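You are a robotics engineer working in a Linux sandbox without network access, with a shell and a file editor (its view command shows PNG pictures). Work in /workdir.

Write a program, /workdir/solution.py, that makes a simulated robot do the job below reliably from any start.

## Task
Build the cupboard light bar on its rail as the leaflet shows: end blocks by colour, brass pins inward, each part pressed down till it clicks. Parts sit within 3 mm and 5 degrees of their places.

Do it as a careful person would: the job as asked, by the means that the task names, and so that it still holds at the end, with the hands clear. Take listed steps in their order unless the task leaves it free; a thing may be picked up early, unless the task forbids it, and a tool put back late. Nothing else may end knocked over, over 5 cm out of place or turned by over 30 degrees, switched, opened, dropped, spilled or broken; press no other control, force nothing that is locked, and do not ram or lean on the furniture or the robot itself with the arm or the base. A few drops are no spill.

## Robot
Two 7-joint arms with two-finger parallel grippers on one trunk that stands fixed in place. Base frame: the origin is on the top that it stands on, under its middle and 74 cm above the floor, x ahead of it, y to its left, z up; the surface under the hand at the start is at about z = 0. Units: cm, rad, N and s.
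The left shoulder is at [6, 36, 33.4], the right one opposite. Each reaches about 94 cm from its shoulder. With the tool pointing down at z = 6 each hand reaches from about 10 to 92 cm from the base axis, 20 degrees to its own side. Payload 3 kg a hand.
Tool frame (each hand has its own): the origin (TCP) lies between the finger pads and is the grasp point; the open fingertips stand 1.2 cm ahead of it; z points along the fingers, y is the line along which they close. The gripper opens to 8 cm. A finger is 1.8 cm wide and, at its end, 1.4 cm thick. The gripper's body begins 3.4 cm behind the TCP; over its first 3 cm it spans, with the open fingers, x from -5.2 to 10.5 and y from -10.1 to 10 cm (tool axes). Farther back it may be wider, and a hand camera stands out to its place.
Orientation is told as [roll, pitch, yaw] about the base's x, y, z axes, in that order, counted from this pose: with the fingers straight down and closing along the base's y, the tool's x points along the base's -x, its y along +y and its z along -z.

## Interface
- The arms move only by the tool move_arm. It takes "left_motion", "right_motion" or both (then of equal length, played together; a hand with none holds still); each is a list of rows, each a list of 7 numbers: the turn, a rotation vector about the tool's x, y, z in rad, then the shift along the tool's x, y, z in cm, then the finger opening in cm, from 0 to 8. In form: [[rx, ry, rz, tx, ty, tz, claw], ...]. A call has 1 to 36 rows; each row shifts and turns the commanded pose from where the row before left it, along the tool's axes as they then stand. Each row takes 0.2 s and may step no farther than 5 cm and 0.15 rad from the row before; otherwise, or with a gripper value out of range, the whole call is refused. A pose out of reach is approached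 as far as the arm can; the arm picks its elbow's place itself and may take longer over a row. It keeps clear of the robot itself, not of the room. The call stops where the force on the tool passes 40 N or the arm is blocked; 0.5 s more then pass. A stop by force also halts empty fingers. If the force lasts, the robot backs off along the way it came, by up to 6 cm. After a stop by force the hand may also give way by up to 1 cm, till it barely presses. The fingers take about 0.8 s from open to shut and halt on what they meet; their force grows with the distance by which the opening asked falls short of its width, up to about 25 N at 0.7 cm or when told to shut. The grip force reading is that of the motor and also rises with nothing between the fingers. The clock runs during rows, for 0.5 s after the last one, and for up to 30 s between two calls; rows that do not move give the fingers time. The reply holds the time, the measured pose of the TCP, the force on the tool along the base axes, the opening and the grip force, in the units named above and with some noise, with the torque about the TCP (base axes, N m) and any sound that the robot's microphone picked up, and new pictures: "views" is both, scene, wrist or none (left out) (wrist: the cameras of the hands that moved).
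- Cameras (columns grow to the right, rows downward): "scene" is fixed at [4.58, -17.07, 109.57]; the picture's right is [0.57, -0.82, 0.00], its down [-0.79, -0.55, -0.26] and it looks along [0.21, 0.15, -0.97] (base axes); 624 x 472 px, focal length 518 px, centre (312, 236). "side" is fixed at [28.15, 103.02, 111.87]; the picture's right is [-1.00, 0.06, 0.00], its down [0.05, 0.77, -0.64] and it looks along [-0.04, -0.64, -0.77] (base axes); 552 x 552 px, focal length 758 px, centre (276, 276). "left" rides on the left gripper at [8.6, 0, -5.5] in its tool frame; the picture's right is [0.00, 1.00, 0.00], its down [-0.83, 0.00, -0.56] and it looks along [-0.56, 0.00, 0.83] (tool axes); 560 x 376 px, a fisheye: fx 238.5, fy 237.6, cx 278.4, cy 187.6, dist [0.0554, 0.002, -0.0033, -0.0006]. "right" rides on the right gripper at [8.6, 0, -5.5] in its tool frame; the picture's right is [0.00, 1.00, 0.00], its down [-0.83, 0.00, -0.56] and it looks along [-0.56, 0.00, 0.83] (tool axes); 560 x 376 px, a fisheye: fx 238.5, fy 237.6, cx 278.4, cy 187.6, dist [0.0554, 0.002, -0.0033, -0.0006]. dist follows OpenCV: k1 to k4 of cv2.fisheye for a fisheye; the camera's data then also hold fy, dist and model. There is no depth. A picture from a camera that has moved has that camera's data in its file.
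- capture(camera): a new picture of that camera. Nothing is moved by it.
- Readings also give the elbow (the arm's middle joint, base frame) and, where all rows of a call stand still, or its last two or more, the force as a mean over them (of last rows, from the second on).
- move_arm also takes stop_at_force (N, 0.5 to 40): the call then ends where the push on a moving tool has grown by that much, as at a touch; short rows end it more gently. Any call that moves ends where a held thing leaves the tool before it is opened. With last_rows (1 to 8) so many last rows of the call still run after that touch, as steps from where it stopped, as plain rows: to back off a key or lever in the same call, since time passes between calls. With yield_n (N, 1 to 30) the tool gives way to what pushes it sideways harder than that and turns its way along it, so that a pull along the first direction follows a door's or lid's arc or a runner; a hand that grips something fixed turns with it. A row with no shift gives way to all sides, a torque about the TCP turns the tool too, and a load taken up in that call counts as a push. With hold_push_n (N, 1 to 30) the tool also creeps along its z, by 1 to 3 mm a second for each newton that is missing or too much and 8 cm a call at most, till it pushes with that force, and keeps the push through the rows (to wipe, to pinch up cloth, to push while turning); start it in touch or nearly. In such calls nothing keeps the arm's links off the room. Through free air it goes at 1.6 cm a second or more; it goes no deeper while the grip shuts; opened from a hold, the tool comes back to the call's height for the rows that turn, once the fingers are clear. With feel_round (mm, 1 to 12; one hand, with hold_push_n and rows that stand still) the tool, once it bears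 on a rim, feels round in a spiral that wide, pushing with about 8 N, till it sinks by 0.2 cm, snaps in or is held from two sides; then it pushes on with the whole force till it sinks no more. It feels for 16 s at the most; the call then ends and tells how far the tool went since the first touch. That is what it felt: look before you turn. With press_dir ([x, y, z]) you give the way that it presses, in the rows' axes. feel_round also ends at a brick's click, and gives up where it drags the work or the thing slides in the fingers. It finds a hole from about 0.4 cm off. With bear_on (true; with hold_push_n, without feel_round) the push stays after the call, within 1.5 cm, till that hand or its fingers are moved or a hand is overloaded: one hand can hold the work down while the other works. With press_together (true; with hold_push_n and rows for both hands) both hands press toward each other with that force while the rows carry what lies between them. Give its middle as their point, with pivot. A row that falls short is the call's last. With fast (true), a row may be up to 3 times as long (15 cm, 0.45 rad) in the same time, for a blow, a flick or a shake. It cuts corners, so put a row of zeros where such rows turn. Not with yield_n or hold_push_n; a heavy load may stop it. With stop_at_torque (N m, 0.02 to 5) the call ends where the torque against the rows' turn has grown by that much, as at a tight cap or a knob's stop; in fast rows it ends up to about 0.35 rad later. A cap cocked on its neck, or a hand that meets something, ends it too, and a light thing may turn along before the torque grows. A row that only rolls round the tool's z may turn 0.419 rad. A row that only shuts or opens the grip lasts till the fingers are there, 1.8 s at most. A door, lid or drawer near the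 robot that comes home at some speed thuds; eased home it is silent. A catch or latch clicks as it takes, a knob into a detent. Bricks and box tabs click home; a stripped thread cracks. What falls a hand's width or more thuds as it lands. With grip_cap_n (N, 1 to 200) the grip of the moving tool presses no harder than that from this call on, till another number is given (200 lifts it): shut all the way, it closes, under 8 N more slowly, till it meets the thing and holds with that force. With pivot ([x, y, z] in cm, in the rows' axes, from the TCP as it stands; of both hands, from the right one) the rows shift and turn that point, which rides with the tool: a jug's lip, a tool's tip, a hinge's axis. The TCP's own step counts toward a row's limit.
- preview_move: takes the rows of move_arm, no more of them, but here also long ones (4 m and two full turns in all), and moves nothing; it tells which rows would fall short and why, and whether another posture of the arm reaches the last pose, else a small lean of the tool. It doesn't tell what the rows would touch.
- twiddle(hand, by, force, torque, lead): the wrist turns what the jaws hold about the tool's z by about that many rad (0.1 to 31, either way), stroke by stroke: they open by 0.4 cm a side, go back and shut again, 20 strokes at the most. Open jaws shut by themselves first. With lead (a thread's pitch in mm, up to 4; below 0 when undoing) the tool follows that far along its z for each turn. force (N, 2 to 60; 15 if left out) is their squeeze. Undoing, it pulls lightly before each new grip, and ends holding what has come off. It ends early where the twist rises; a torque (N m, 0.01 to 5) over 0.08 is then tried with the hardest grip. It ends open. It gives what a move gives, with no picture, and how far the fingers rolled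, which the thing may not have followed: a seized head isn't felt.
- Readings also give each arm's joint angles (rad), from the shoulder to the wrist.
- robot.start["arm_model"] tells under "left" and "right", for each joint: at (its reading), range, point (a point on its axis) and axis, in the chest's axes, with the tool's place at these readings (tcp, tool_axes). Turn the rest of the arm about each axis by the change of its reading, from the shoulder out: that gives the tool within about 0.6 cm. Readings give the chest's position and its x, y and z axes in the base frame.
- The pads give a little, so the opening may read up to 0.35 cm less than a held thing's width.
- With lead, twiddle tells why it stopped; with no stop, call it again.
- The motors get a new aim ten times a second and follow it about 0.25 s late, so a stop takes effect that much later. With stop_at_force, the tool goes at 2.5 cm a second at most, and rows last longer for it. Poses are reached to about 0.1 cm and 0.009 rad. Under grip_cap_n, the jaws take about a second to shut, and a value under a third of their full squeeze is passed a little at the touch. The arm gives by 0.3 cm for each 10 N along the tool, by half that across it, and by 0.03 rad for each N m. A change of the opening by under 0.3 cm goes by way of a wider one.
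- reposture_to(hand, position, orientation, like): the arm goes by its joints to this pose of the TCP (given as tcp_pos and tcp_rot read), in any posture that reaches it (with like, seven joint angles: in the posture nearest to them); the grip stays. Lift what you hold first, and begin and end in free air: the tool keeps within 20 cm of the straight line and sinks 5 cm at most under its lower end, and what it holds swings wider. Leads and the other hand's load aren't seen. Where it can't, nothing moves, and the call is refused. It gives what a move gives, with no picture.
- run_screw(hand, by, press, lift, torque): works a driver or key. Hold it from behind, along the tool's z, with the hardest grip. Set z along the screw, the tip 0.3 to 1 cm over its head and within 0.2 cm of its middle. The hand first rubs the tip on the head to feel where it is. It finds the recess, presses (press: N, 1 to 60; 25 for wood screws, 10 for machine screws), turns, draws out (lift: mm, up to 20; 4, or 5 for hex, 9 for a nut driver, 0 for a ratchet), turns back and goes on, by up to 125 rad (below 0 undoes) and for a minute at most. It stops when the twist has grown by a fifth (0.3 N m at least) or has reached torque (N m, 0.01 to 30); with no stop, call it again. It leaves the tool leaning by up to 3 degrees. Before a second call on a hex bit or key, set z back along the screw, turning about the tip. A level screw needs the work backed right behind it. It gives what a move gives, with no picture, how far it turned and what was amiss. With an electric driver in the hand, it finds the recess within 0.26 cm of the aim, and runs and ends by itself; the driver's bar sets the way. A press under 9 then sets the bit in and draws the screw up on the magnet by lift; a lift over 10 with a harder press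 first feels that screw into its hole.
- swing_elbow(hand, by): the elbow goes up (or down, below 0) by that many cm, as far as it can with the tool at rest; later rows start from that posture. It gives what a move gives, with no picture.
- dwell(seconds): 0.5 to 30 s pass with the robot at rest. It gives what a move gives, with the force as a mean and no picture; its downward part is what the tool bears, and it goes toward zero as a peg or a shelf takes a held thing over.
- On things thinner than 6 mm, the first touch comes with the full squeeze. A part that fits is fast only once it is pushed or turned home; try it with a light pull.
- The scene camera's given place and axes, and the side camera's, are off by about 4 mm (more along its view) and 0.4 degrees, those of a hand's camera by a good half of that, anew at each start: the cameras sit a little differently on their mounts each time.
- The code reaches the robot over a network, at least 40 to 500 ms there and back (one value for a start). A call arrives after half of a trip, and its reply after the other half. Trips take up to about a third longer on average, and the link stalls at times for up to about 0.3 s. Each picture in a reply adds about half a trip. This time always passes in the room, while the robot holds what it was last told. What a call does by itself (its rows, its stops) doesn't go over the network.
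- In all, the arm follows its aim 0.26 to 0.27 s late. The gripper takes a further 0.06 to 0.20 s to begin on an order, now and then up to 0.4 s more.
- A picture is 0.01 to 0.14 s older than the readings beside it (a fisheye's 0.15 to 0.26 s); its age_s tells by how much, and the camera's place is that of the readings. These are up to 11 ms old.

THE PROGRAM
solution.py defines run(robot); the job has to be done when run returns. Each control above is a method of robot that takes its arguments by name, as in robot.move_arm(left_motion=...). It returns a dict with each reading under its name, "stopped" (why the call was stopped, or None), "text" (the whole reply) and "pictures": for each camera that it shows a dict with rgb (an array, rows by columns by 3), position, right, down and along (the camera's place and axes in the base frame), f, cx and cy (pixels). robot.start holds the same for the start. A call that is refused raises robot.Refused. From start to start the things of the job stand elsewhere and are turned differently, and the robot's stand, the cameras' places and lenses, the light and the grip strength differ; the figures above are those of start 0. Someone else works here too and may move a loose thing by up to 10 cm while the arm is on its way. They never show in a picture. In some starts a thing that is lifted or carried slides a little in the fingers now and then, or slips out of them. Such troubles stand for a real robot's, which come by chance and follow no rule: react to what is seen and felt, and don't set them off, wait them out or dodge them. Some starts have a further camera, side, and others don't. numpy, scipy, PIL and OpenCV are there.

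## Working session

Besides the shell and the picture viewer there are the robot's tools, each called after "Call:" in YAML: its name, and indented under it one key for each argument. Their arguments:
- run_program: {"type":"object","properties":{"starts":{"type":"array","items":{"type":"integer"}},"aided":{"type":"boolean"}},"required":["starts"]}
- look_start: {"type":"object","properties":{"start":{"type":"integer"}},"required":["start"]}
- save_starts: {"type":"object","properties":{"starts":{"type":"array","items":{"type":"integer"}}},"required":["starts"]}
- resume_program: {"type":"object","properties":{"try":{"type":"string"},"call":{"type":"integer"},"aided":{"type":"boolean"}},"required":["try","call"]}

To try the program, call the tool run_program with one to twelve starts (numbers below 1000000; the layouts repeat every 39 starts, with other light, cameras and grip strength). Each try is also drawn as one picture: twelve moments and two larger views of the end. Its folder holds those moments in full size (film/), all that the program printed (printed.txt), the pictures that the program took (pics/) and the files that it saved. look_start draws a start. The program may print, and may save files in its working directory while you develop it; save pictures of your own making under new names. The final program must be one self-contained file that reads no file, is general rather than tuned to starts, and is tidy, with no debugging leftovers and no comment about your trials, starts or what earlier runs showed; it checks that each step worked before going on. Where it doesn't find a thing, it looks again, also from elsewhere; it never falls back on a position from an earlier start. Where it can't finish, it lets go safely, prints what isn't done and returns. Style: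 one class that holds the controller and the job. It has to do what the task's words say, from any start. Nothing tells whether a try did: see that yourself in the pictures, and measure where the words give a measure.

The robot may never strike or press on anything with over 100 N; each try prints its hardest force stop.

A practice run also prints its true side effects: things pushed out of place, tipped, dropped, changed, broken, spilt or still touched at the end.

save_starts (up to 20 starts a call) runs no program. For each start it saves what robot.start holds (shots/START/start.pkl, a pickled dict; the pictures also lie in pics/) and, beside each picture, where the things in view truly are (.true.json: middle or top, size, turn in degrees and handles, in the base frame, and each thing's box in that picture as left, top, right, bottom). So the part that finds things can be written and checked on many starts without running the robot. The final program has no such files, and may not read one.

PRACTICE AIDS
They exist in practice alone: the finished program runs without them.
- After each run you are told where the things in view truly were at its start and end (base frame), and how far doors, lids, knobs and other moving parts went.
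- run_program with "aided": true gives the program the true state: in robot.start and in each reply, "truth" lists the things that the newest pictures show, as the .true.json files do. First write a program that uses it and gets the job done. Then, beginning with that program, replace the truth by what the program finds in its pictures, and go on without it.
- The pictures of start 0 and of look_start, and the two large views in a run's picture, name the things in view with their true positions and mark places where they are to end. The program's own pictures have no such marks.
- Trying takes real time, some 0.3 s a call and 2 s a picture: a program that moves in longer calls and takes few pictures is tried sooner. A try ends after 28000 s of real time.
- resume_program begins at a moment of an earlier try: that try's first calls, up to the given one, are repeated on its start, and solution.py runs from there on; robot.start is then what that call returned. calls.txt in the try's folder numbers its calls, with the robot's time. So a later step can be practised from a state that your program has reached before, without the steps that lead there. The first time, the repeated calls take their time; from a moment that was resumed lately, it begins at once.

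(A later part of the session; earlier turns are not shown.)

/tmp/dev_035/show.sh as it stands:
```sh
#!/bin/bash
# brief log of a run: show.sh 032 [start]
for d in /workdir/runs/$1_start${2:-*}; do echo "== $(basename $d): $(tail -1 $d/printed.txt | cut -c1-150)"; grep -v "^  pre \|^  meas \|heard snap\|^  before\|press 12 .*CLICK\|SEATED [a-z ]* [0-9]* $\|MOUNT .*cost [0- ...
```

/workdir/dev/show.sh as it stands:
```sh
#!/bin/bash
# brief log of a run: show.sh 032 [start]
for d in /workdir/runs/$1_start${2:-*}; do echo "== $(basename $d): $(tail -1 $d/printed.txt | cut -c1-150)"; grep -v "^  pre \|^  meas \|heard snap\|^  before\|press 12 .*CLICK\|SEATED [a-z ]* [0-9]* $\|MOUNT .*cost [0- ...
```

```bash
cd /workdir/dev; for s in 23 20 16 22; do W=230 ./show.sh 037 $s | grep -v "press\|went since\|survey\|looked round" | grep -B2 -A1 "SETBACK\|REPLY\|==" | cut -c1-260; done
```

```text
== 037_start23: The light bar is built.
72 LAY lamp [27.1  9.8] -> [36. 42.  0.]  left cost 7.6 grip [-0.  -0.   1.8] [0. 0.] [0. 0.] q [ 0.4  0.4  0.6  2.4  2.6 -0.5 -0.2]
--
  696 slid [-2.3  -4.91  0.01] of [-2.19 -5.04  0.  ]
754 SLIDE lamp [24.8 48.5] -> [25.4 47.1 -0. ]  left cost 21.4 grip [ 0.  -0.   2.6] [0. 0.] [0. 0.] q [-1.6  0.3  1.2  2.8  2.3 -0.3 -0.8]
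  784 REPLY ['stops so far: 1, the hardest at 40 N', 'stopped (left hand): the force on the tool passed its limit at 40 N (the readings are from after the stop); the commanded pose is now the measured one']
  784 SETBACK the arm was stopped on its way left (array([55.62, 57.05, 25.59]), 0.11)
838 SLIDE lamp [24.8 48.5] -> [23.5 47.9 -0. ]  left cost 22.2 grip [-2.5 -0.   2.6] [0. 0.] [0. 0.] q [-1.4  0.3  1.1  2.7  2.4 -0.4 -0.9]
--
860 LAY lamp [24.8 48.5] -> [36.  39.6  0. ]  left cost 22.7 grip [0.  0.2 1.9] [ 0.   -0.15] [ 0.   -0.15] q [ 0.2  0.1 -0.5  2.8  2.7 -0.2 -0. ]
1014 LAY sensor block [ 35.2 -15.1] -> [26.  -4.3  0. ]  right cost 7.2 grip [0. 0. 2.] [0.25 0.  ] [0.25 0.  ] q [ 0.6  0.1  0.   2.7 -0.4  0.5 -0.4]
  1190 SETBACK the link is not where it was left (array([41.69, 48.11,  7.27]), 2.73)
  1296 elbow not clear [-0.39  0.57  0.22  2.1   2.48 -0.53 -1.2 ]
  1298 REPLY ['left hand out of reach, approached as far as the arm can: row 1', 'stops so far: 1, the hardest at 40 N']
  1298 elbow not clear [-0.39  0.57  0.22  2.1   2.48 -0.53 -1.2 ]
  1298 SETBACK the link did not get there left (array([45.97, 51.99,  5.99]), 1.74)
1369 MOUNT link [46.1 51.9] -> [23.8 19.5  1.9]  left cost 11.2 grip [-0.   0.   1.8] [0. 0.] [0. 0.] q [-0.4  0.2  0.   2.6 -0.   0.3 -2. ]
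  1432 REPLY ['left hand out of reach, approached as far as the arm can: row 3 (row 3: joint 4 at its end (1 is at the shoulder); short by 1.1 cm and 0.0 rad)', 'stops so far: 1, the hardest at 40 N']
1432 MOUNT link [37.9 40.5] -> [28.7 39.   1.9]  left cost 11.5 grip [ 0.4 -0.   2.1] [0.5 0. ] [0.5 0. ] q [ 1.2  1.  -1.4  2.6  1.3  1.5 -0.1]
1514 LAY link [  7.5 -11.4] -> [28.   9.6  0. ]  left cost 14.5 grip [-0.  -0.3  2. ] [0.25 0.  ] [0.25 0.  ] q [ 0.3  0.9  1.2  2.3 -0.9  0.9  1.3]
1812 LAY cover [ 8.9 24.1] -> [28.   3.6  0. ]  left cost 26.3 grip [-0.  -1.1  2.5] [0.85 0.  ] [0.85 0.  ] q [-0.4  1.2  1.3  2.9 -1.1  1.7  0.8]
  1905 REPLY ['right hand out of reach, approached as far as the arm can: row 4 (row 4: the arm would meet the other arm; short by 3.9 cm and 0.0 rad)', 'stops so far: 1, the hardest at 40 N']
  1906 REPLY ['right hand out of reach, approached as far as the arm can: row 1 (row 1: the arm would meet the other arm; short by 3.5 cm and 0.0 rad)', 'stops so far: 1, the hardest at 40 N']
== 037_start20: The light bar is built.
  lower False [0.06 0.04 0.97]  [0.1, 0.3, 0.0]
278 LAY power block [45.5 40.9] -> [38.  30.8  0. ]  left cost 9.2 grip [-0.   0.4  1.8] [0. 0.] [0. 0.] q [ 1.2  0.5 -1.1  2.6  1.   0.5  1. ]
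  520 REPLY ['stopped in row 13 (left hand): the held thing left the tool; the commanded pose is now the measured one']
  520 SETBACK the link is not in the hand left (array([ 39.7 , -18.96,   5.82]), 0.0)
  626 tumbled #26 link views 4 spot [ 42.63 -20.65   0.7 ] middle [ 42.61 -20.64   0.7 ] up [-0.  0.  1.] yaw -105 sup 1.00 ev 160
1050 LAY cover [45.4  5.8] -> [38.   2.9  0. ]  left cost 3.1 grip [ 0.  -0.   2.2] [0. 0.] [0. 0.] q [ 0.7  0.3 -0.1  2.4  0.1  0.4  0.8]
  1140 REPLY ['heard: snap', 'stops so far: 1, the hardest at 40 N', 'stopped in row 21 (left hand): the force on the tool passed its limit at 40 N (the readings are from after the stop); the commanded pose is now the measured one
1143 LAY cover [13.6 21.8] -> [38.  20.9  0. ]  right cost 9.1 grip [0.  0.  2.4] [-0.2  0. ] [-0.2  0. ] q [ 0.9  0.6  0.5  2.2 -0.2  0.4 -0.9]
== 037_start16: The light bar is built.
61 SLIDE rail [20.5  5.1] -> [22.5  2.1  0. ]  right cost 1.2 grip [0.  0.  1.4] [0. 0.] [ 0. -0.] q [ 0.6  0.3  0.5  2.6 -0.5  0.3  0.1]
--
  859 slid [-2.73  1.13  0.02] of [-2.8   1.16  0.  ]
911 MOUNT link [59.6 40.5] -> [22.7 12.6  1.9]  left cost 10.0 grip [ 0.  -0.   1.8] [0. 0.] [-0.  0.] q [ 0.5  0.5 -0.5  2.2  0.5  0.5 -2.4]
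  963 REPLY ['left hand out of reach, approached as far as the arm can: row 4 (row 4: joint 1 at its end (1 is at the shoulder); short by 1.0 cm and 0.0 rad)']
963 SLIDE link [17.3 34. ] -> [22.8 34.   0. ]  right cost 61.0 grip [ 0.4 -0.8  3.2] [ 0.85 -0.3 ] [ 0.85 -0.3 ] q [1.2 0.8 0.  1.6 1.1 1.  1.3]
--
  1011 PREVIEW left hand would fall short: row 1 (row 1: the arm would meet the robot's body; short by 6.4 cm and 0.0 rad; no clear posture reaches the last pose from here; it does with the tool turned by [-0.175, 0.314, 0.384] ra
  1011 plan fails
  1011 SETBACK there is no way to the next part left (array([17.7 , 33.09, 36.09]), 0.01)
1064 SLIDE link [17.2 34. ] -> [22.7 34.   0. ]  left cost 69.1 grip [ 0.4 -0.8  3.2] [ 0.85 -0.3 ] [ 0.85 -0.3 ] q [-1.4  1.   1.4  2.9 -1.   1.6  0.3]
--
  1691 PREVIEW right hand would fall short: row 29 (row 29: the arm would meet the robot's body; short by 0.5 cm and 0.0 rad; another posture of the arm reaches the last pose)
  1691 plan fails
  1714 REPLY ["right hand out of reach, approached as far as the arm can: row 13 (row 13: the arm would meet the robot's body; short by 0.7 cm and 0.0 rad)", 'stops so far: 1', "stopped in row 14 (right hand): the arm was blocked 
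  1714 SETBACK the cover did not get there right (array([ 22.69, -10.51,   6.36]), 3.53)
  1808 PREVIEW left hand would fall short: row 1 (row 1: the arm would meet the robot's body; short by 7.1 cm and 0.0 rad; another posture of the arm reaches the last pose)
== 037_start22: The light bar is built.
225 SLIDE lamp [55.5 36.8] -> [59.3 40.7 -0. ]  left cost 11.4 grip [-0.   0.   2.6] [0. 0.] [0. 0.] q [-0.   0.3  0.   2.4 -0.   0.4 -1.7]
--
595 MOUNT lamp [61.5 41.3] -> [28.8 -9.4  0.5]  left cost 15.7 grip [ 1.5 -0.   2. ] [0.25 0.  ] [0.25 0.  ] q [ 0.1  0.5 -0.2  2.3 -0.3  0.2 -2.3]
  607 elbow not clear [-0.07  0.47 -0.06  2.25 -0.45  0.23 -2.18]
  609 REPLY ['left hand out of reach, approached as far as the arm can: row 1']
  609 elbow not clear [-0.07  0.47 -0.06  2.25 -0.45  0.23 -2.18]
  609 plan fails
  609 SETBACK there is no way to the next part left (array([62.71, 42.21,  7.49]), 3.76)
668 MOUNT lamp [61.5 41.2] -> [28.9 -9.4  0.5]  left cost 20.2 grip [ 1.5 -0.   2. ] [0.25 0.  ] [0.25 0.  ] q [ 0.3  0.6 -0.5  1.9  0.5  0.9  0.2]
941 LAY link [20.3 25.3] -> [36.  17.9  0. ]  right cost 9.0 grip [-0.  0.  2.] [-0.2  0. ] [-0.2  0. ] q [ 0.9  0.7  0.5  1.9 -0.1  0.7 -1.6]
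1072 LAY link [24.7 35.9] -> [36.  21.9  0. ]  left cost 17.4 grip [-0.8  0.   2.1] [0.7 0. ] [0.7 0. ] q [ 0.2  0.  -0.   2.9 -0.3  0.9 -0.1]
  1098 SETBACK the link is not in the hand left (array([25.49, 35.52,  2.09]), 0.01)
  1221 tumbled #44 link views 4 spot [30.75 38.02  0.7 ] middle [30.76 38.02  0.7 ] up [-0. -0.  1.] yaw -31 sup 0.88 ev 100
```

```bash
cd /workdir; ls; ls dev; wc -l dev/*.py; cat dev/show.sh; free -m; tail -3 /tmp/mem.log
```

```text
dev
pics
runs
shots
solution.py
start0
a.png
b.png
base.py
build.py
cal2.py
cal3.py
cal4.py
cal5.py
cal6.py
cal7.py
calib.py
clear.py
dbg.py
exp3.py
gaps.py
h_fine.py
h_survey.py
hard.py
job.py
kin.py
memlog.sh
motion.py
peek.py
plan.py
probe.py
pull.py
replay.py
scenes0.png
scenes18.png
scenes27.png
scenes36.png
scenes9.png
show.sh
sight.py
slid.py
sol_v1_debug.py
sub.py
tclose.py
tmap.py
tmem.py
toss.py
tplan.py
tprobe.py
tsight.py
ttumb.py
twhy.py
util.py
vis.py
z1.py
z2.py
z3.py
z4.py
z5.py
z6.py
z7.py
z8.py
z9.py
zclose.py
zlooks.py
zover.py
zview.py
    42 dev/base.py
    21 dev/build.py
    29 dev/cal2.py
    31 dev/cal3.py
    18 dev/cal4.py
    24 dev/cal5.py
    30 dev/cal6.py
    22 dev/cal7.py
    53 dev/calib.py
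    18 dev/clear.py
    56 dev/dbg.py
   110 dev/exp3.py
    12 dev/gaps.py
    28 dev/h_fine.py
    31 dev/h_survey.py
    13 dev/hard.py
   415 dev/job.py
    23 dev/kin.py
   413 dev/motion.py
     3 dev/peek.py
   309 dev/plan.py
    15 dev/probe.py
    19 dev/pull.py
    19 dev/replay.py
   512 dev/sight.py
    27 dev/slid.py
  1157 dev/sol_v1_debug.py
     5 dev/sub.py
    40 dev/tclose.py
    16 dev/tmap.py
    13 dev/tmem.py
    45 dev/toss.py
    46 dev/tplan.py
    10 dev/tprobe.py
    32 dev/tsight.py
     9 dev/ttumb.py
    31 dev/twhy.py
    58 dev/util.py
   118 dev/vis.py
     9 dev/z1.py
     9 dev/z2.py
    25 dev/z3.py
    10 dev/z4.py
     3 dev/z5.py
    10 dev/z6.py
     8 dev/z7.py
    16 dev/z8.py
    23 dev/z9.py
    10 dev/zclose.py
    11 dev/zlooks.py
     9 dev/zover.py
     8 dev/zview.py
  4024 total
#!/bin/bash
# brief log of a run: show.sh 032 [start]
for d in /workdir/runs/$1_start${2:-*}; do echo "== $(basename $d): $(tail -1 $d/printed.txt | cut -c1-150)"; grep -v "^  pre \|^  meas \|heard snap\|^  before\|press 12 .*CLICK\|SEATED [a-z ]* [0-9]* $\|MOUNT .*cost [0-9]\.[0-9] " $d/log.txt | cut -c1-${W:-170}; done
               total        used        free      shared  buff/cache   available
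Mem:            3987         375        3070          13         779        3611
Swap:              0           0           0
05:57:09 399 MB load 0.42 
05:57:39 380 MB load 0.58 
05:58:09 380 MB load 0.35 
```

```bash
cd /workdir/dev; cat job.py
```

```text
from plan import *
#--
# How far above its seat a part first meets what it goes into or over.
ENTRY = {'lamp': 0.6, 'power block': 0.6, 'sensor block': 0.6, 'link': 0.8, 'cover': 1.4}
RAIL_KNOWN = (0.3, 0.3, 1e-3, 1e-4, 1e-4, 0.02)
TUMBLED = (0.3, 0.3, 0.3, 0.02, 0.02, 0.02)
HELD_FIRMLY = (0.3, 0.1, 0.005, 0.002, 0.002, 0.006)
HELD_ANYHOW = (0.6, 0.1, 0.4, 0.004, 0.2, 0.006)
SUNK = 0.25
PRESS_FORCE = 12
AWKWARD = 12
MOST_DETOURS = 10
MOST_STEPS = 80
MOST_SETBACKS = 16


class Job(Plan):
    def __init__(self, robot):
        super().__init__(robot)
        self.lost = []
        self.views = []
        self.extra_views = []
        self.inspected = []
        self.stale = True
        self.rail_goal = None
        self.carried = None
        self.faults = []

    def gaze(self, vantages):
        """Pictures from those of these vantages to which there is a way."""
        views = []
        for hand, q in sorted(filter(None, vantages), key=lambda vantage: vantage[0] != (self.busy or 'left')):
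            if self.travel(hand, q, 8):
                views.append(self.look(hand))
        return views

    def survey(self):
        """Finds the rail, the loose parts and all that stands in the way."""
        for hand in HANDS:
            self.park(hand)
        views = [self.look(camera) for camera in ('scene',) + HANDS]
        self.find_wall(views)
        rail = self.find_rail(views)
        for x in (15, 35):
            if rail is None:
                views += self.gaze(self.overview(x, y, 42, 0) for y in (65, 35, 5, -25))
                rail = self.find_rail(views)
        require(rail, 'the rail is not in sight')
        first = self.rail is None
        x, y = rail.pose[:2, 3] + (0 if first else self.random.uniform(-3, 3, 2))
        rows = ((-10, 0, (36, 12, -12, -34)), (6, -np.pi / 2, (40, 14)), (6, np.pi / 2, (-14, -38)), (24, np.pi, (34, 0, -32)))
        views += self.gaze(self.overview(x + dx, y + dy, CLUTTER_HEIGHT + 7, facing) for dx, facing, column in rows for dy in column)
        rail, doubt = (rail, 1) if first else (self.find_rail(views) or rail, 0.1)
        self.fit([rail], views, (1.0, 0.6, 0.3), calibrate=('scene',), doubt=doubt)
        moved = first or abs(apply(rail.pose, outline('rail')) - apply(self.rail.pose, outline('rail'))).max() > 2
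        self.rail = rail
        self.find_wall(views)
        self.take_stock(self.find_parts(views, (0, y - 55), (self.wall, y + 55), doubt), views)
        if moved:
            self.rail_goal = self.better_rail_pose()
        self.stale = False
        debug(self, 'survey', views)

    def take_stock(self, found, views):
        """Tells which of the parts found are those known before, seeks the others from near by, and maps the room."""
        known = [part for part in self.loose if lies_flat(part) and part.doubts < 2]
        self.lost += [part for part in self.loose if not lies_flat(part) or part.doubts >= 2]
        self.loose = []
        pairs = sorted((np.linalg.norm(middle(old) - middle(new)), i, j) for i, old in enumerate(known) for j, new in enumerate(found) if old.kind == new.kind)
        known, found = dict(enumerate(known)), dict(enumerate(found))
        for distance, i, j in pairs:
            if distance < 12 and i in known and j in found:
                self.loose.append(known.pop(i))
                self.loose[-1].pose = found.pop(j).pose
        sought, self.lost, close = self.lost + list(known.values()), [], []
        if sought:
            self.map_room(views + self.extra_views, self.loose)
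            close = [view for part in sought for view in self.seek(part, views, found.values())]
        for part in found.values():
            wanted = len(self.free_places(part.kind)) - sum(other.kind == part.kind for other in self.loose)
            if wanted > 0 and all(self.box_gap(other, middle(part)) > 0.1 for other in self.loose):
                vars(part).update(refusals=[], detours=[], doubts=0)
                self.loose.append(part)
        self.lost = [part for part in self.lost if sum(other.kind == part.kind for other in self.loose) < len(self.free_places(part.kind))]
        self.views = thinned(views + close)
        self.map_room(self.views + self.extra_views, self.loose)

    def look_round(self, spots):
        """What was not seen counts as solid, so more views round a cramped spot may show more room; tells whether it took any."""
        for x, y in spots:
            if self.room_gap(np.array([(x, y, 9.)]))[0] < 12 and all(np.hypot(x - a, y - b) > 8 for a, b in self.inspected):
                self.inspected.append((x, y))
                self.extra_views += thinned(self.gaze(self.overview(x - 11 * np.cos(facing), y - 11 * np.sin(facing), CLUTTER_HEIGHT + 6, facing)
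                                                      for facing in np.arange(6) * np.pi / 3))
                self.map_room(self.views + self.extra_views, self.loose)
                debug(self, 'round', x, y)
                return True
        return False

    def seek(self, part, views, unclaimed):
        """Looks from four sides for a part that may lie anyhow near where it last was; returns the pictures taken."""
        spots = [middle(other) for other in unclaimed if other.kind == part.kind and np.linalg.norm(middle(other) - middle(part)) < 12]
        spots, taken = np.vstack(spots[:1] + [self.colour_boxes(part.kind, views, middle(part), 14)[:, :3, 3]]), []
        for spot in [spots[0], *spots[np.linalg.norm(spots - spots[0], axis=1) > 4][:1]]:
            close = self.gaze(self.close_up(spot, facing) for facing in (np.arange(4) + self.random.uniform(-0.3, 0.3)) * np.pi / 2)
            taken += close
            found = self.find_tumbled(part.kind, close, spot) if close else None
            if found is not None:
                part.pose, part.doubts = found, 0
                place = self.nearest_place(part.kind, found)
                self.loose.append(part)
                if self.clicks > len(self.seated) and abs(self.rail.pose @ place - found).max() < 0.3:
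                    self.count_seated(part, place)
                return taken
        self.lost.append(part)
        return taken

    def lose(self, part):
        """Notes that a part has to be sought near its last pose."""
        self.loose = [other for other in self.loose if other is not part]
        self.lost += [part] * (part is not self.rail)
        self.stale = True

    def count_seated(self, part, place):
        part.place, part.pose = place, self.rail.pose @ place
        self.loose = [other for other in self.loose if other is not part]
        self.seated.append(part)

    def approach(self, plans):
        """Takes a hand over a thing, by the first of these plans that the arm can follow; returns that plan, if any."""
        tried = []
        for plan in islice(plans, 60):
            if len(tried) < 12 and not any(other.hand == plan.hand and abs(other.posture - plan.posture).max() < near for other, near in tried):
                debug(self, 'plan', plan)
                arrived = self.travel(plan.hand, plan.posture, plan.opening)
                if arrived and self.can_follow(plan.hand, [plan.pick, *plan.route, plan.drop]):
                    return plan
                debug(self, 'plan fails')
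                self.shunned.append((plan.hand, plan.pick))
                tried.append((plan, 0.05 if arrived else 0.25))

    def check_place(self, plan):
        """Looks at the thing under the hand, which must still be where it was, and corrects the pick."""
        thing, hand = plan.thing, plan.hand
        openings = np.array([0, 2, 3, 4.5])
        room = self.hand_gaps(self.aim[hand], openings)[0]
        self.set_fingers(hand, plan.opening or openings[room >= min(room[0], 0.3)].max())
        view = self.look(hand)
        self.set_fingers(hand, plan.opening)
        seen = SimpleNamespace(kind=thing.kind, pose=thing.pose)
        self.fit([seen], [view], (0.6, 0.3, 0.15, 0.1), [RAIL_KNOWN if thing is self.rail else FLAT if lies_flat(thing) else TUMBLED])
        self.find_pin(seen, [view] * int(lies_flat(thing)))
        debug(self, 'pre', view, seen, thing.pose)
        change = seen.pose @ np.linalg.inv(thing.pose)
        still = np.linalg.norm(middle(seen) - middle(thing)) < 1 and abs(heading(change)) < 0.2
        require(still and seen.support > (0.55 if lies_flat(thing) else 0.45), f'the {thing.kind} is not where it was')
        thing.pose, plan.pick = seen.pose, flattened(change) @ plan.pick

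    def take(self, plan):
        hand, pick = plan.hand, plan.pick
        require(self.move(hand, [backed(pick, 2.6)], step=1, rest=1), 'the hand did not get to the part')
        self.settle(hand, backed(pick, 2.2))
        require(self.move(hand, [backed(pick, 0.2)], step=0.35, stop_at_force=7), 'the fingers met something')
        self.settle(hand, pick)
        plan.held = pose(*(np.linalg.inv(self.tool(hand)) @ pick)[:3, 3] * (1, 0, 1)) @ plan.held
        self.carried = plan
        self.set_fingers(hand, 0)
        self.check_grip(plan)

    def check_grip(self, plan):
        require(-0.45 < self.reply[plan.hand + '_opening'] - plan.width < plan.opening - plan.width - 0.6, f'the {plan.thing.kind} is not in the hand')

    def carry(self, plan, route):
        hand = plan.hand
        arrived = self.move(hand, route[:1], step=1.5)
        for stretch, rest in zip(np.array_split(route[1:], 2), (0, 2)):
            arrived = arrived and self.elbow_clear(hand, stretch) and self.move(hand, stretch, rest=rest)
        self.check_grip(plan)
        require(arrived, f'the {plan.thing.kind} did not get there')

    def release(self, hand):
        self.set_fingers(hand, self.reply[hand + '_opening'] + PLAY)
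        self.carried = None
        self.move(hand, [raised(self.aim[hand], LOOK_HEIGHT)], step=1.5)

    def lay_down(self, plan, goal):
        """Lowers a part till it touches and lets go; one that was not flat all the way has to be found again."""
        hand, part = plan.hand, plan.thing
        if self.move(hand, [raised(goal, 1.5)], step=1, stop_at_force=6):
            self.move(hand, [raised(goal, -0.5)], step=0.2, stop_at_force=3)
        flat, part.pose = lies_flat(part), self.tool(hand) @ plan.held
        if flat and lies_flat(part) and self.reply[hand + '_opening'] > 0.5:
            part.pose = flattened(part.pose)
        else:
            self.lose(part)
        self.release(hand)

    def lay(self, plan):
        self.take(plan)
        self.carry(plan, plan.route)
        self.lay_down(plan, plan.drop)

    def poke(self, plan, force):
        """Sets the closed fingertips on a thing, with this force."""
        require(self.move(plan.hand, [raised(plan.pick, 1.6)], step=1, rest=1), 'the hand did not get to the part')
        require(not self.move(plan.hand, [raised(plan.pick, -1)], step=0.15, stop_at_force=force), f'the {plan.thing.kind} was not felt')

    def slide(self, plan):
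        """Drags a part under the fingertips, for no longer than they stay on top of it."""
        hand, part, shift = plan.hand, plan.thing, (plan.drop - plan.pick)[:3, 3]
        self.stale = True
        self.poke(plan, 3)
        self.bear_down(hand, 5, rest=10, bear_on=True)
        height, strokes = self.aim[hand][2, 3], int(np.linalg.norm(shift) / 1.2) + 1
        for _ in range(strokes):
            self.bear_down(hand, 5, [pose(*shift / strokes) @ self.aim[hand]], step=0.3, bear_on=True)
            if self.reply['stopped'] or abs(self.aim[hand][2, 3] - height) > 0.2:
                break
            part.pose = pose(*shift / strokes) @ part.pose
        debug(self, f'slid {self.aim[hand][:3, 3] - plan.pick[:3, 3]} of {shift}')
        self.move(hand, [raised(self.aim[hand], LOOK_HEIGHT)], step=1.5)

    def drag_rail(self, plan):
        self.check_place(plan)
        self.take(plan)
        self.stale = True
        self.move(plan.hand, [plan.drop], step=0.3, stop_at_force=15)
        self.rail.pose = flattened(self.tool(plan.hand) @ plan.held)
        self.release(plan.hand)

    def measure(self, plan):
        """Finds the rail and the held part in one picture, so that the camera's own errors cancel.
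        Returns the part's pose in the tool's frame; None if it can't be made out."""
        hand, part = plan.hand, SimpleNamespace(kind=plan.thing.kind)
        view, tool, mount, rail = self.look(hand), self.tool(hand), self.mounts[hand], self.rail.pose
        fits = []
        for freedom, sunk, reach in ((HELD_FIRMLY, 0, 0.3), (HELD_ANYHOW, 0, 0.8), (HELD_ANYHOW, 0.35, 0.3), (HELD_ANYHOW, 0.7, 0.3)):
            part.pose = raised(tool @ plan.held, -sunk)
            self.fit([self.rail], [view], (0.8, 0.4), [RAIL_KNOWN])
            self.fit([self.rail, part], [view], (reach, reach * 0.6, 0.15, 0.1), [RAIL_KNOWN, freedom], (hand,), 0.3)
            slid = np.linalg.inv(tool @ plan.held) @ part.pose
            doubt = 0 if freedom is HELD_FIRMLY else 0.08 if slid[2, 3] < -SUNK else 0.2
            fits.append((part.support - doubt, self.rail.support, self.rail.pose, slid))
            self.mounts[hand], self.rail.pose = mount, rail
        support, rail_support, rail, slid = max(fits, key=lambda fit: fit[0])
        debug(self, 'measure', plan, view, fits, part)
        require(rail_support > 0.33, 'the rail is not where it was')
        self.rail.pose = rail
        if abs(slid[0, 3]) < 0.25:
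            slid[0, 3] *= 0.6
        held = plan.held @ slid
        if slid[2, 3] < -SUNK:
            plan.held, plan.route = plan.held @ pose(z=slid[2, 3]), raised(plan.route, -slid[2, 3])
        return held if support > 0.4 and abs(slid[2, 0]) < 0.25 else None

    def press_home(self, plan, place):
        """Lines the part up by sight and presses it down; tells whether it clicked into its seat."""
        hand, kind, entry = plan.hand, plan.thing.kind, ENTRY[plan.thing.kind] + 0.2
        self.clicked = False
        for attempt in range(3):
            held = self.measure(plan)
            require(held is not None, f'the {kind} has shifted in the hand')
            aside = pose(0.15 * self.leeway(place) * (attempt == 0 and kind not in ('link', 'cover')))
            seat = self.rail.pose @ aside @ place @ np.linalg.inv(held)
            self.settle(hand, raised(seat, max(self.tool(hand)[2, 3] - seat[2, 3], entry)))
            if attempt == 0:
                free = self.move(hand, [raised(seat, entry)], step=0.3, stop_at_force=4)
                debug(self, 'lower', plan, seat, free)
                self.move(hand, [] if free else [raised(self.aim[hand], 0.2)], rest=1)
                continue
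            debug(self, 'before', plan, seat, None)
            self.move(hand, [raised(seat, -1.2)], step=0.1, stop_at_force=PRESS_FORCE)
            debug(self, 'press', plan, seat, 12)
            if not self.clicked and kind != 'cover':
                self.bear_down(hand, 20, rest=3, feel_round=4)
                debug(self, 'press', plan, seat, 'feel')
            down = self.tool(hand)[2, 3] - seat[2, 3] < 0.45
            if self.clicked and (down or self.clicks > len(self.seated)):
                return True
            self.check_grip(plan)
            self.move(hand, [raised(self.aim[hand], entry)], step=0.3, rest=2)
            if down and kind == 'cover':
                break
        return False

    def mount(self, plan):
        """Brings a part to its place and presses it in. A cover that goes right down without a click is tried in the next place."""
        part, drop = plan.thing, plan.drop
        self.take(plan)
        self.carry(plan, plan.route)
        for _ in self.free_places(part.kind):
            place = self.nearest_place(part.kind, drop @ plan.held)
            if self.press_home(plan, place):
                self.count_seated(part, place)
                self.release(plan.hand)
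                debug(self, 'seated', plan)
                return self.secure(part)
            print(f'The {part.kind} did not click in at {place[0, 3]:.0f} cm along the rail.')
            part.refusals.append(round(place[0, 3]))
            onward = self.onward(plan) if part.kind == 'cover' else None
            if not onward:
                break
            plan.route, drop = np.concatenate([plan.route, onward.route]), onward.drop
            self.carry(plan, onward.route)
        require(part.kind == 'cover', f'the {part.kind} did not click in')
        self.let_go()

    def secure(self, part):
        """If a joint was heard to come loose, presses the parts round this one down till it has clicked again."""
        for other in sorted(self.seated, key=lambda other: abs(other.place[0, 3] - part.place[0, 3]))[:7]:
            plan = self.clicks < len(self.seated) and self.approach(self.plans(SLIDING, [(other, (self.rail.pose @ other.place)[None], 0)]))
            if plan:
                self.poke(plan, PRESS_FORCE)
                self.move(plan.hand, [raised(plan.pick, LOOK_HEIGHT)], step=1.5)
        if self.clicks < len(self.seated):
            self.faults.append(f'a joint near a {part.kind} may be loose')
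        self.clicks = len(self.seated)

    def carry_out(self, plans):
        plan = self.approach(plans)
        require(plan, 'there is no way to the next part')
        self.shunned.append((plan.hand, plan.pick))
        if plan.thing is self.rail:
            self.drag_rail(plan)
        else:
            plan.thing.doubts += 1
            self.check_place(plan)
            if plan.purpose != MOUNTING:
                plan.thing.detours.append(plan.thing.pose)
            {MOUNTING: self.mount, LAYING: self.lay, SLIDING: self.slide}[plan.purpose](plan)
            plan.thing.doubts = 0
        self.shunned.pop()

    def room_plans(self):
        """Plans that clear the rail's way, or else draw it to where the hand can work on it."""
        goal = SimpleNamespace(kind='rail', pose=self.rail_goal)
        for part in self.loose:
            if self.box_gap(goal, apply(part.pose, outline(part.kind))).min() < 1.4 and len(part.detours) < 3:
                return self.laying_plans([part], goal)
        self.rail_goal = None
        return self.plans(SLIDING, [(self.rail, goal.pose[None], 0)])

    def detour_plans(self, parts):
        parts = [part for part in parts if len(part.detours) < MOST_DETOURS]
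        return merge(*(self.laying_plans(parts, self.rail), self.sliding_plans(parts)) if parts else (), key=lambda plan: plan.cost)

    def part_plans(self, parts):
        """Plans that mount one of these parts or, if that is awkward, first move it to a better spot."""
        plans = self.mounting_plans(parts)
        best = next(plans, None)
        if best and best.cost < AWKWARD:
            return chain([best], plans)
        if self.look_round([best.pick[:2, 3], best.drop[:2, 3]] if best else [part.pose[:2, 3] for part in parts]):
            return self.part_plans(parts)
        if best is None:
            return self.detour_plans(parts)
        return merge([best], plans, self.detour_plans([best.thing]) if len(best.thing.detours) < 2 else [], key=lambda plan: plan.cost)

    def next_step(self):
        """Sets right a part that has tumbled, makes room at the rail, or goes on with the leaflet's steps."""
        tumbled = sorted((part for part in self.loose if not lies_flat(part)), key=lambda part: -middle(part)[2])
        self.look_round(part.pose[:2, 3] for part in tumbled)
        for plans in chain((self.detour_plans([part]) for part in tumbled), (self.room_plans() for _ in range(self.rail_goal is not None))):
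            best = next(plans, None)
            if best:
                return self.carry_out(chain([best], plans))
        self.rail_goal = None
        kind = self.missing()[0]
        parts = [part for part in self.loose if part.kind == kind and lies_flat(part)]
        require(parts, f'no {kind} lies ready')
        self.carry_out(self.part_plans(parts))

    def let_go(self):
        """Puts what the hand holds back where it came from and gets the hand clear."""
        plan, hand = self.carried, self.busy
        if plan and plan.thing is self.rail:
            self.release(hand)
        elif plan and self.reply[hand + '_opening'] > 0.5:
            nearest = np.linalg.norm((plan.route - self.tool(hand))[:, :2], axis=(1, 2)).argmin()
            if self.move(hand, [raised(self.aim[hand], plan.route[nearest, 2, 3] - self.aim[hand][2, 3])], step=1):
                self.move(hand, plan.route[nearest::-1])
            if self.reply[hand + '_opening'] > 0.5:
                self.lay_down(plan, raised(self.aim[hand], plan.pick[2, 3] - self.aim[hand][2, 3]))
        if self.carried:
            plan.thing.pose, self.carried = self.tool(hand) @ plan.held, None
            self.lose(plan.thing)
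        if hand and self.aim[hand][2, 3] < 7:
            self.move(hand, [raised(self.aim[hand], LOOK_HEIGHT)], step=1.5)

    def missing(self):
        return [kind for kind in PLACES for _ in self.free_places(kind)]

    def run(self):
        setbacks, troubles = [], (RuntimeError, ValueError, self.robot.Refused)
        for _ in range(MOST_STEPS):
            if not self.missing() or len(setbacks) >= MOST_SETBACKS or setbacks and setbacks.count(setbacks[-1]) >= 4:
                break
            try:
                if self.stale:
                    self.let_go()
                    self.survey()
                if self.missing():
                    self.next_step()
            except troubles as trouble:
                print(f'Setback: {trouble}.')
                debug(self, 'setback', trouble)
                setbacks.append((str(trouble), len(self.seated)))
                self.stale = True
        with suppress(*troubles):
            self.let_go()
        for hand in HANDS:
            with suppress(*troubles):
                self.park(hand)
        undone = [f'a {kind} is not mounted' for kind in self.missing()] + self.faults
        print('Not done: ' + '; '.join(undone) + '.' if undone else 'The light bar is built.')
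```

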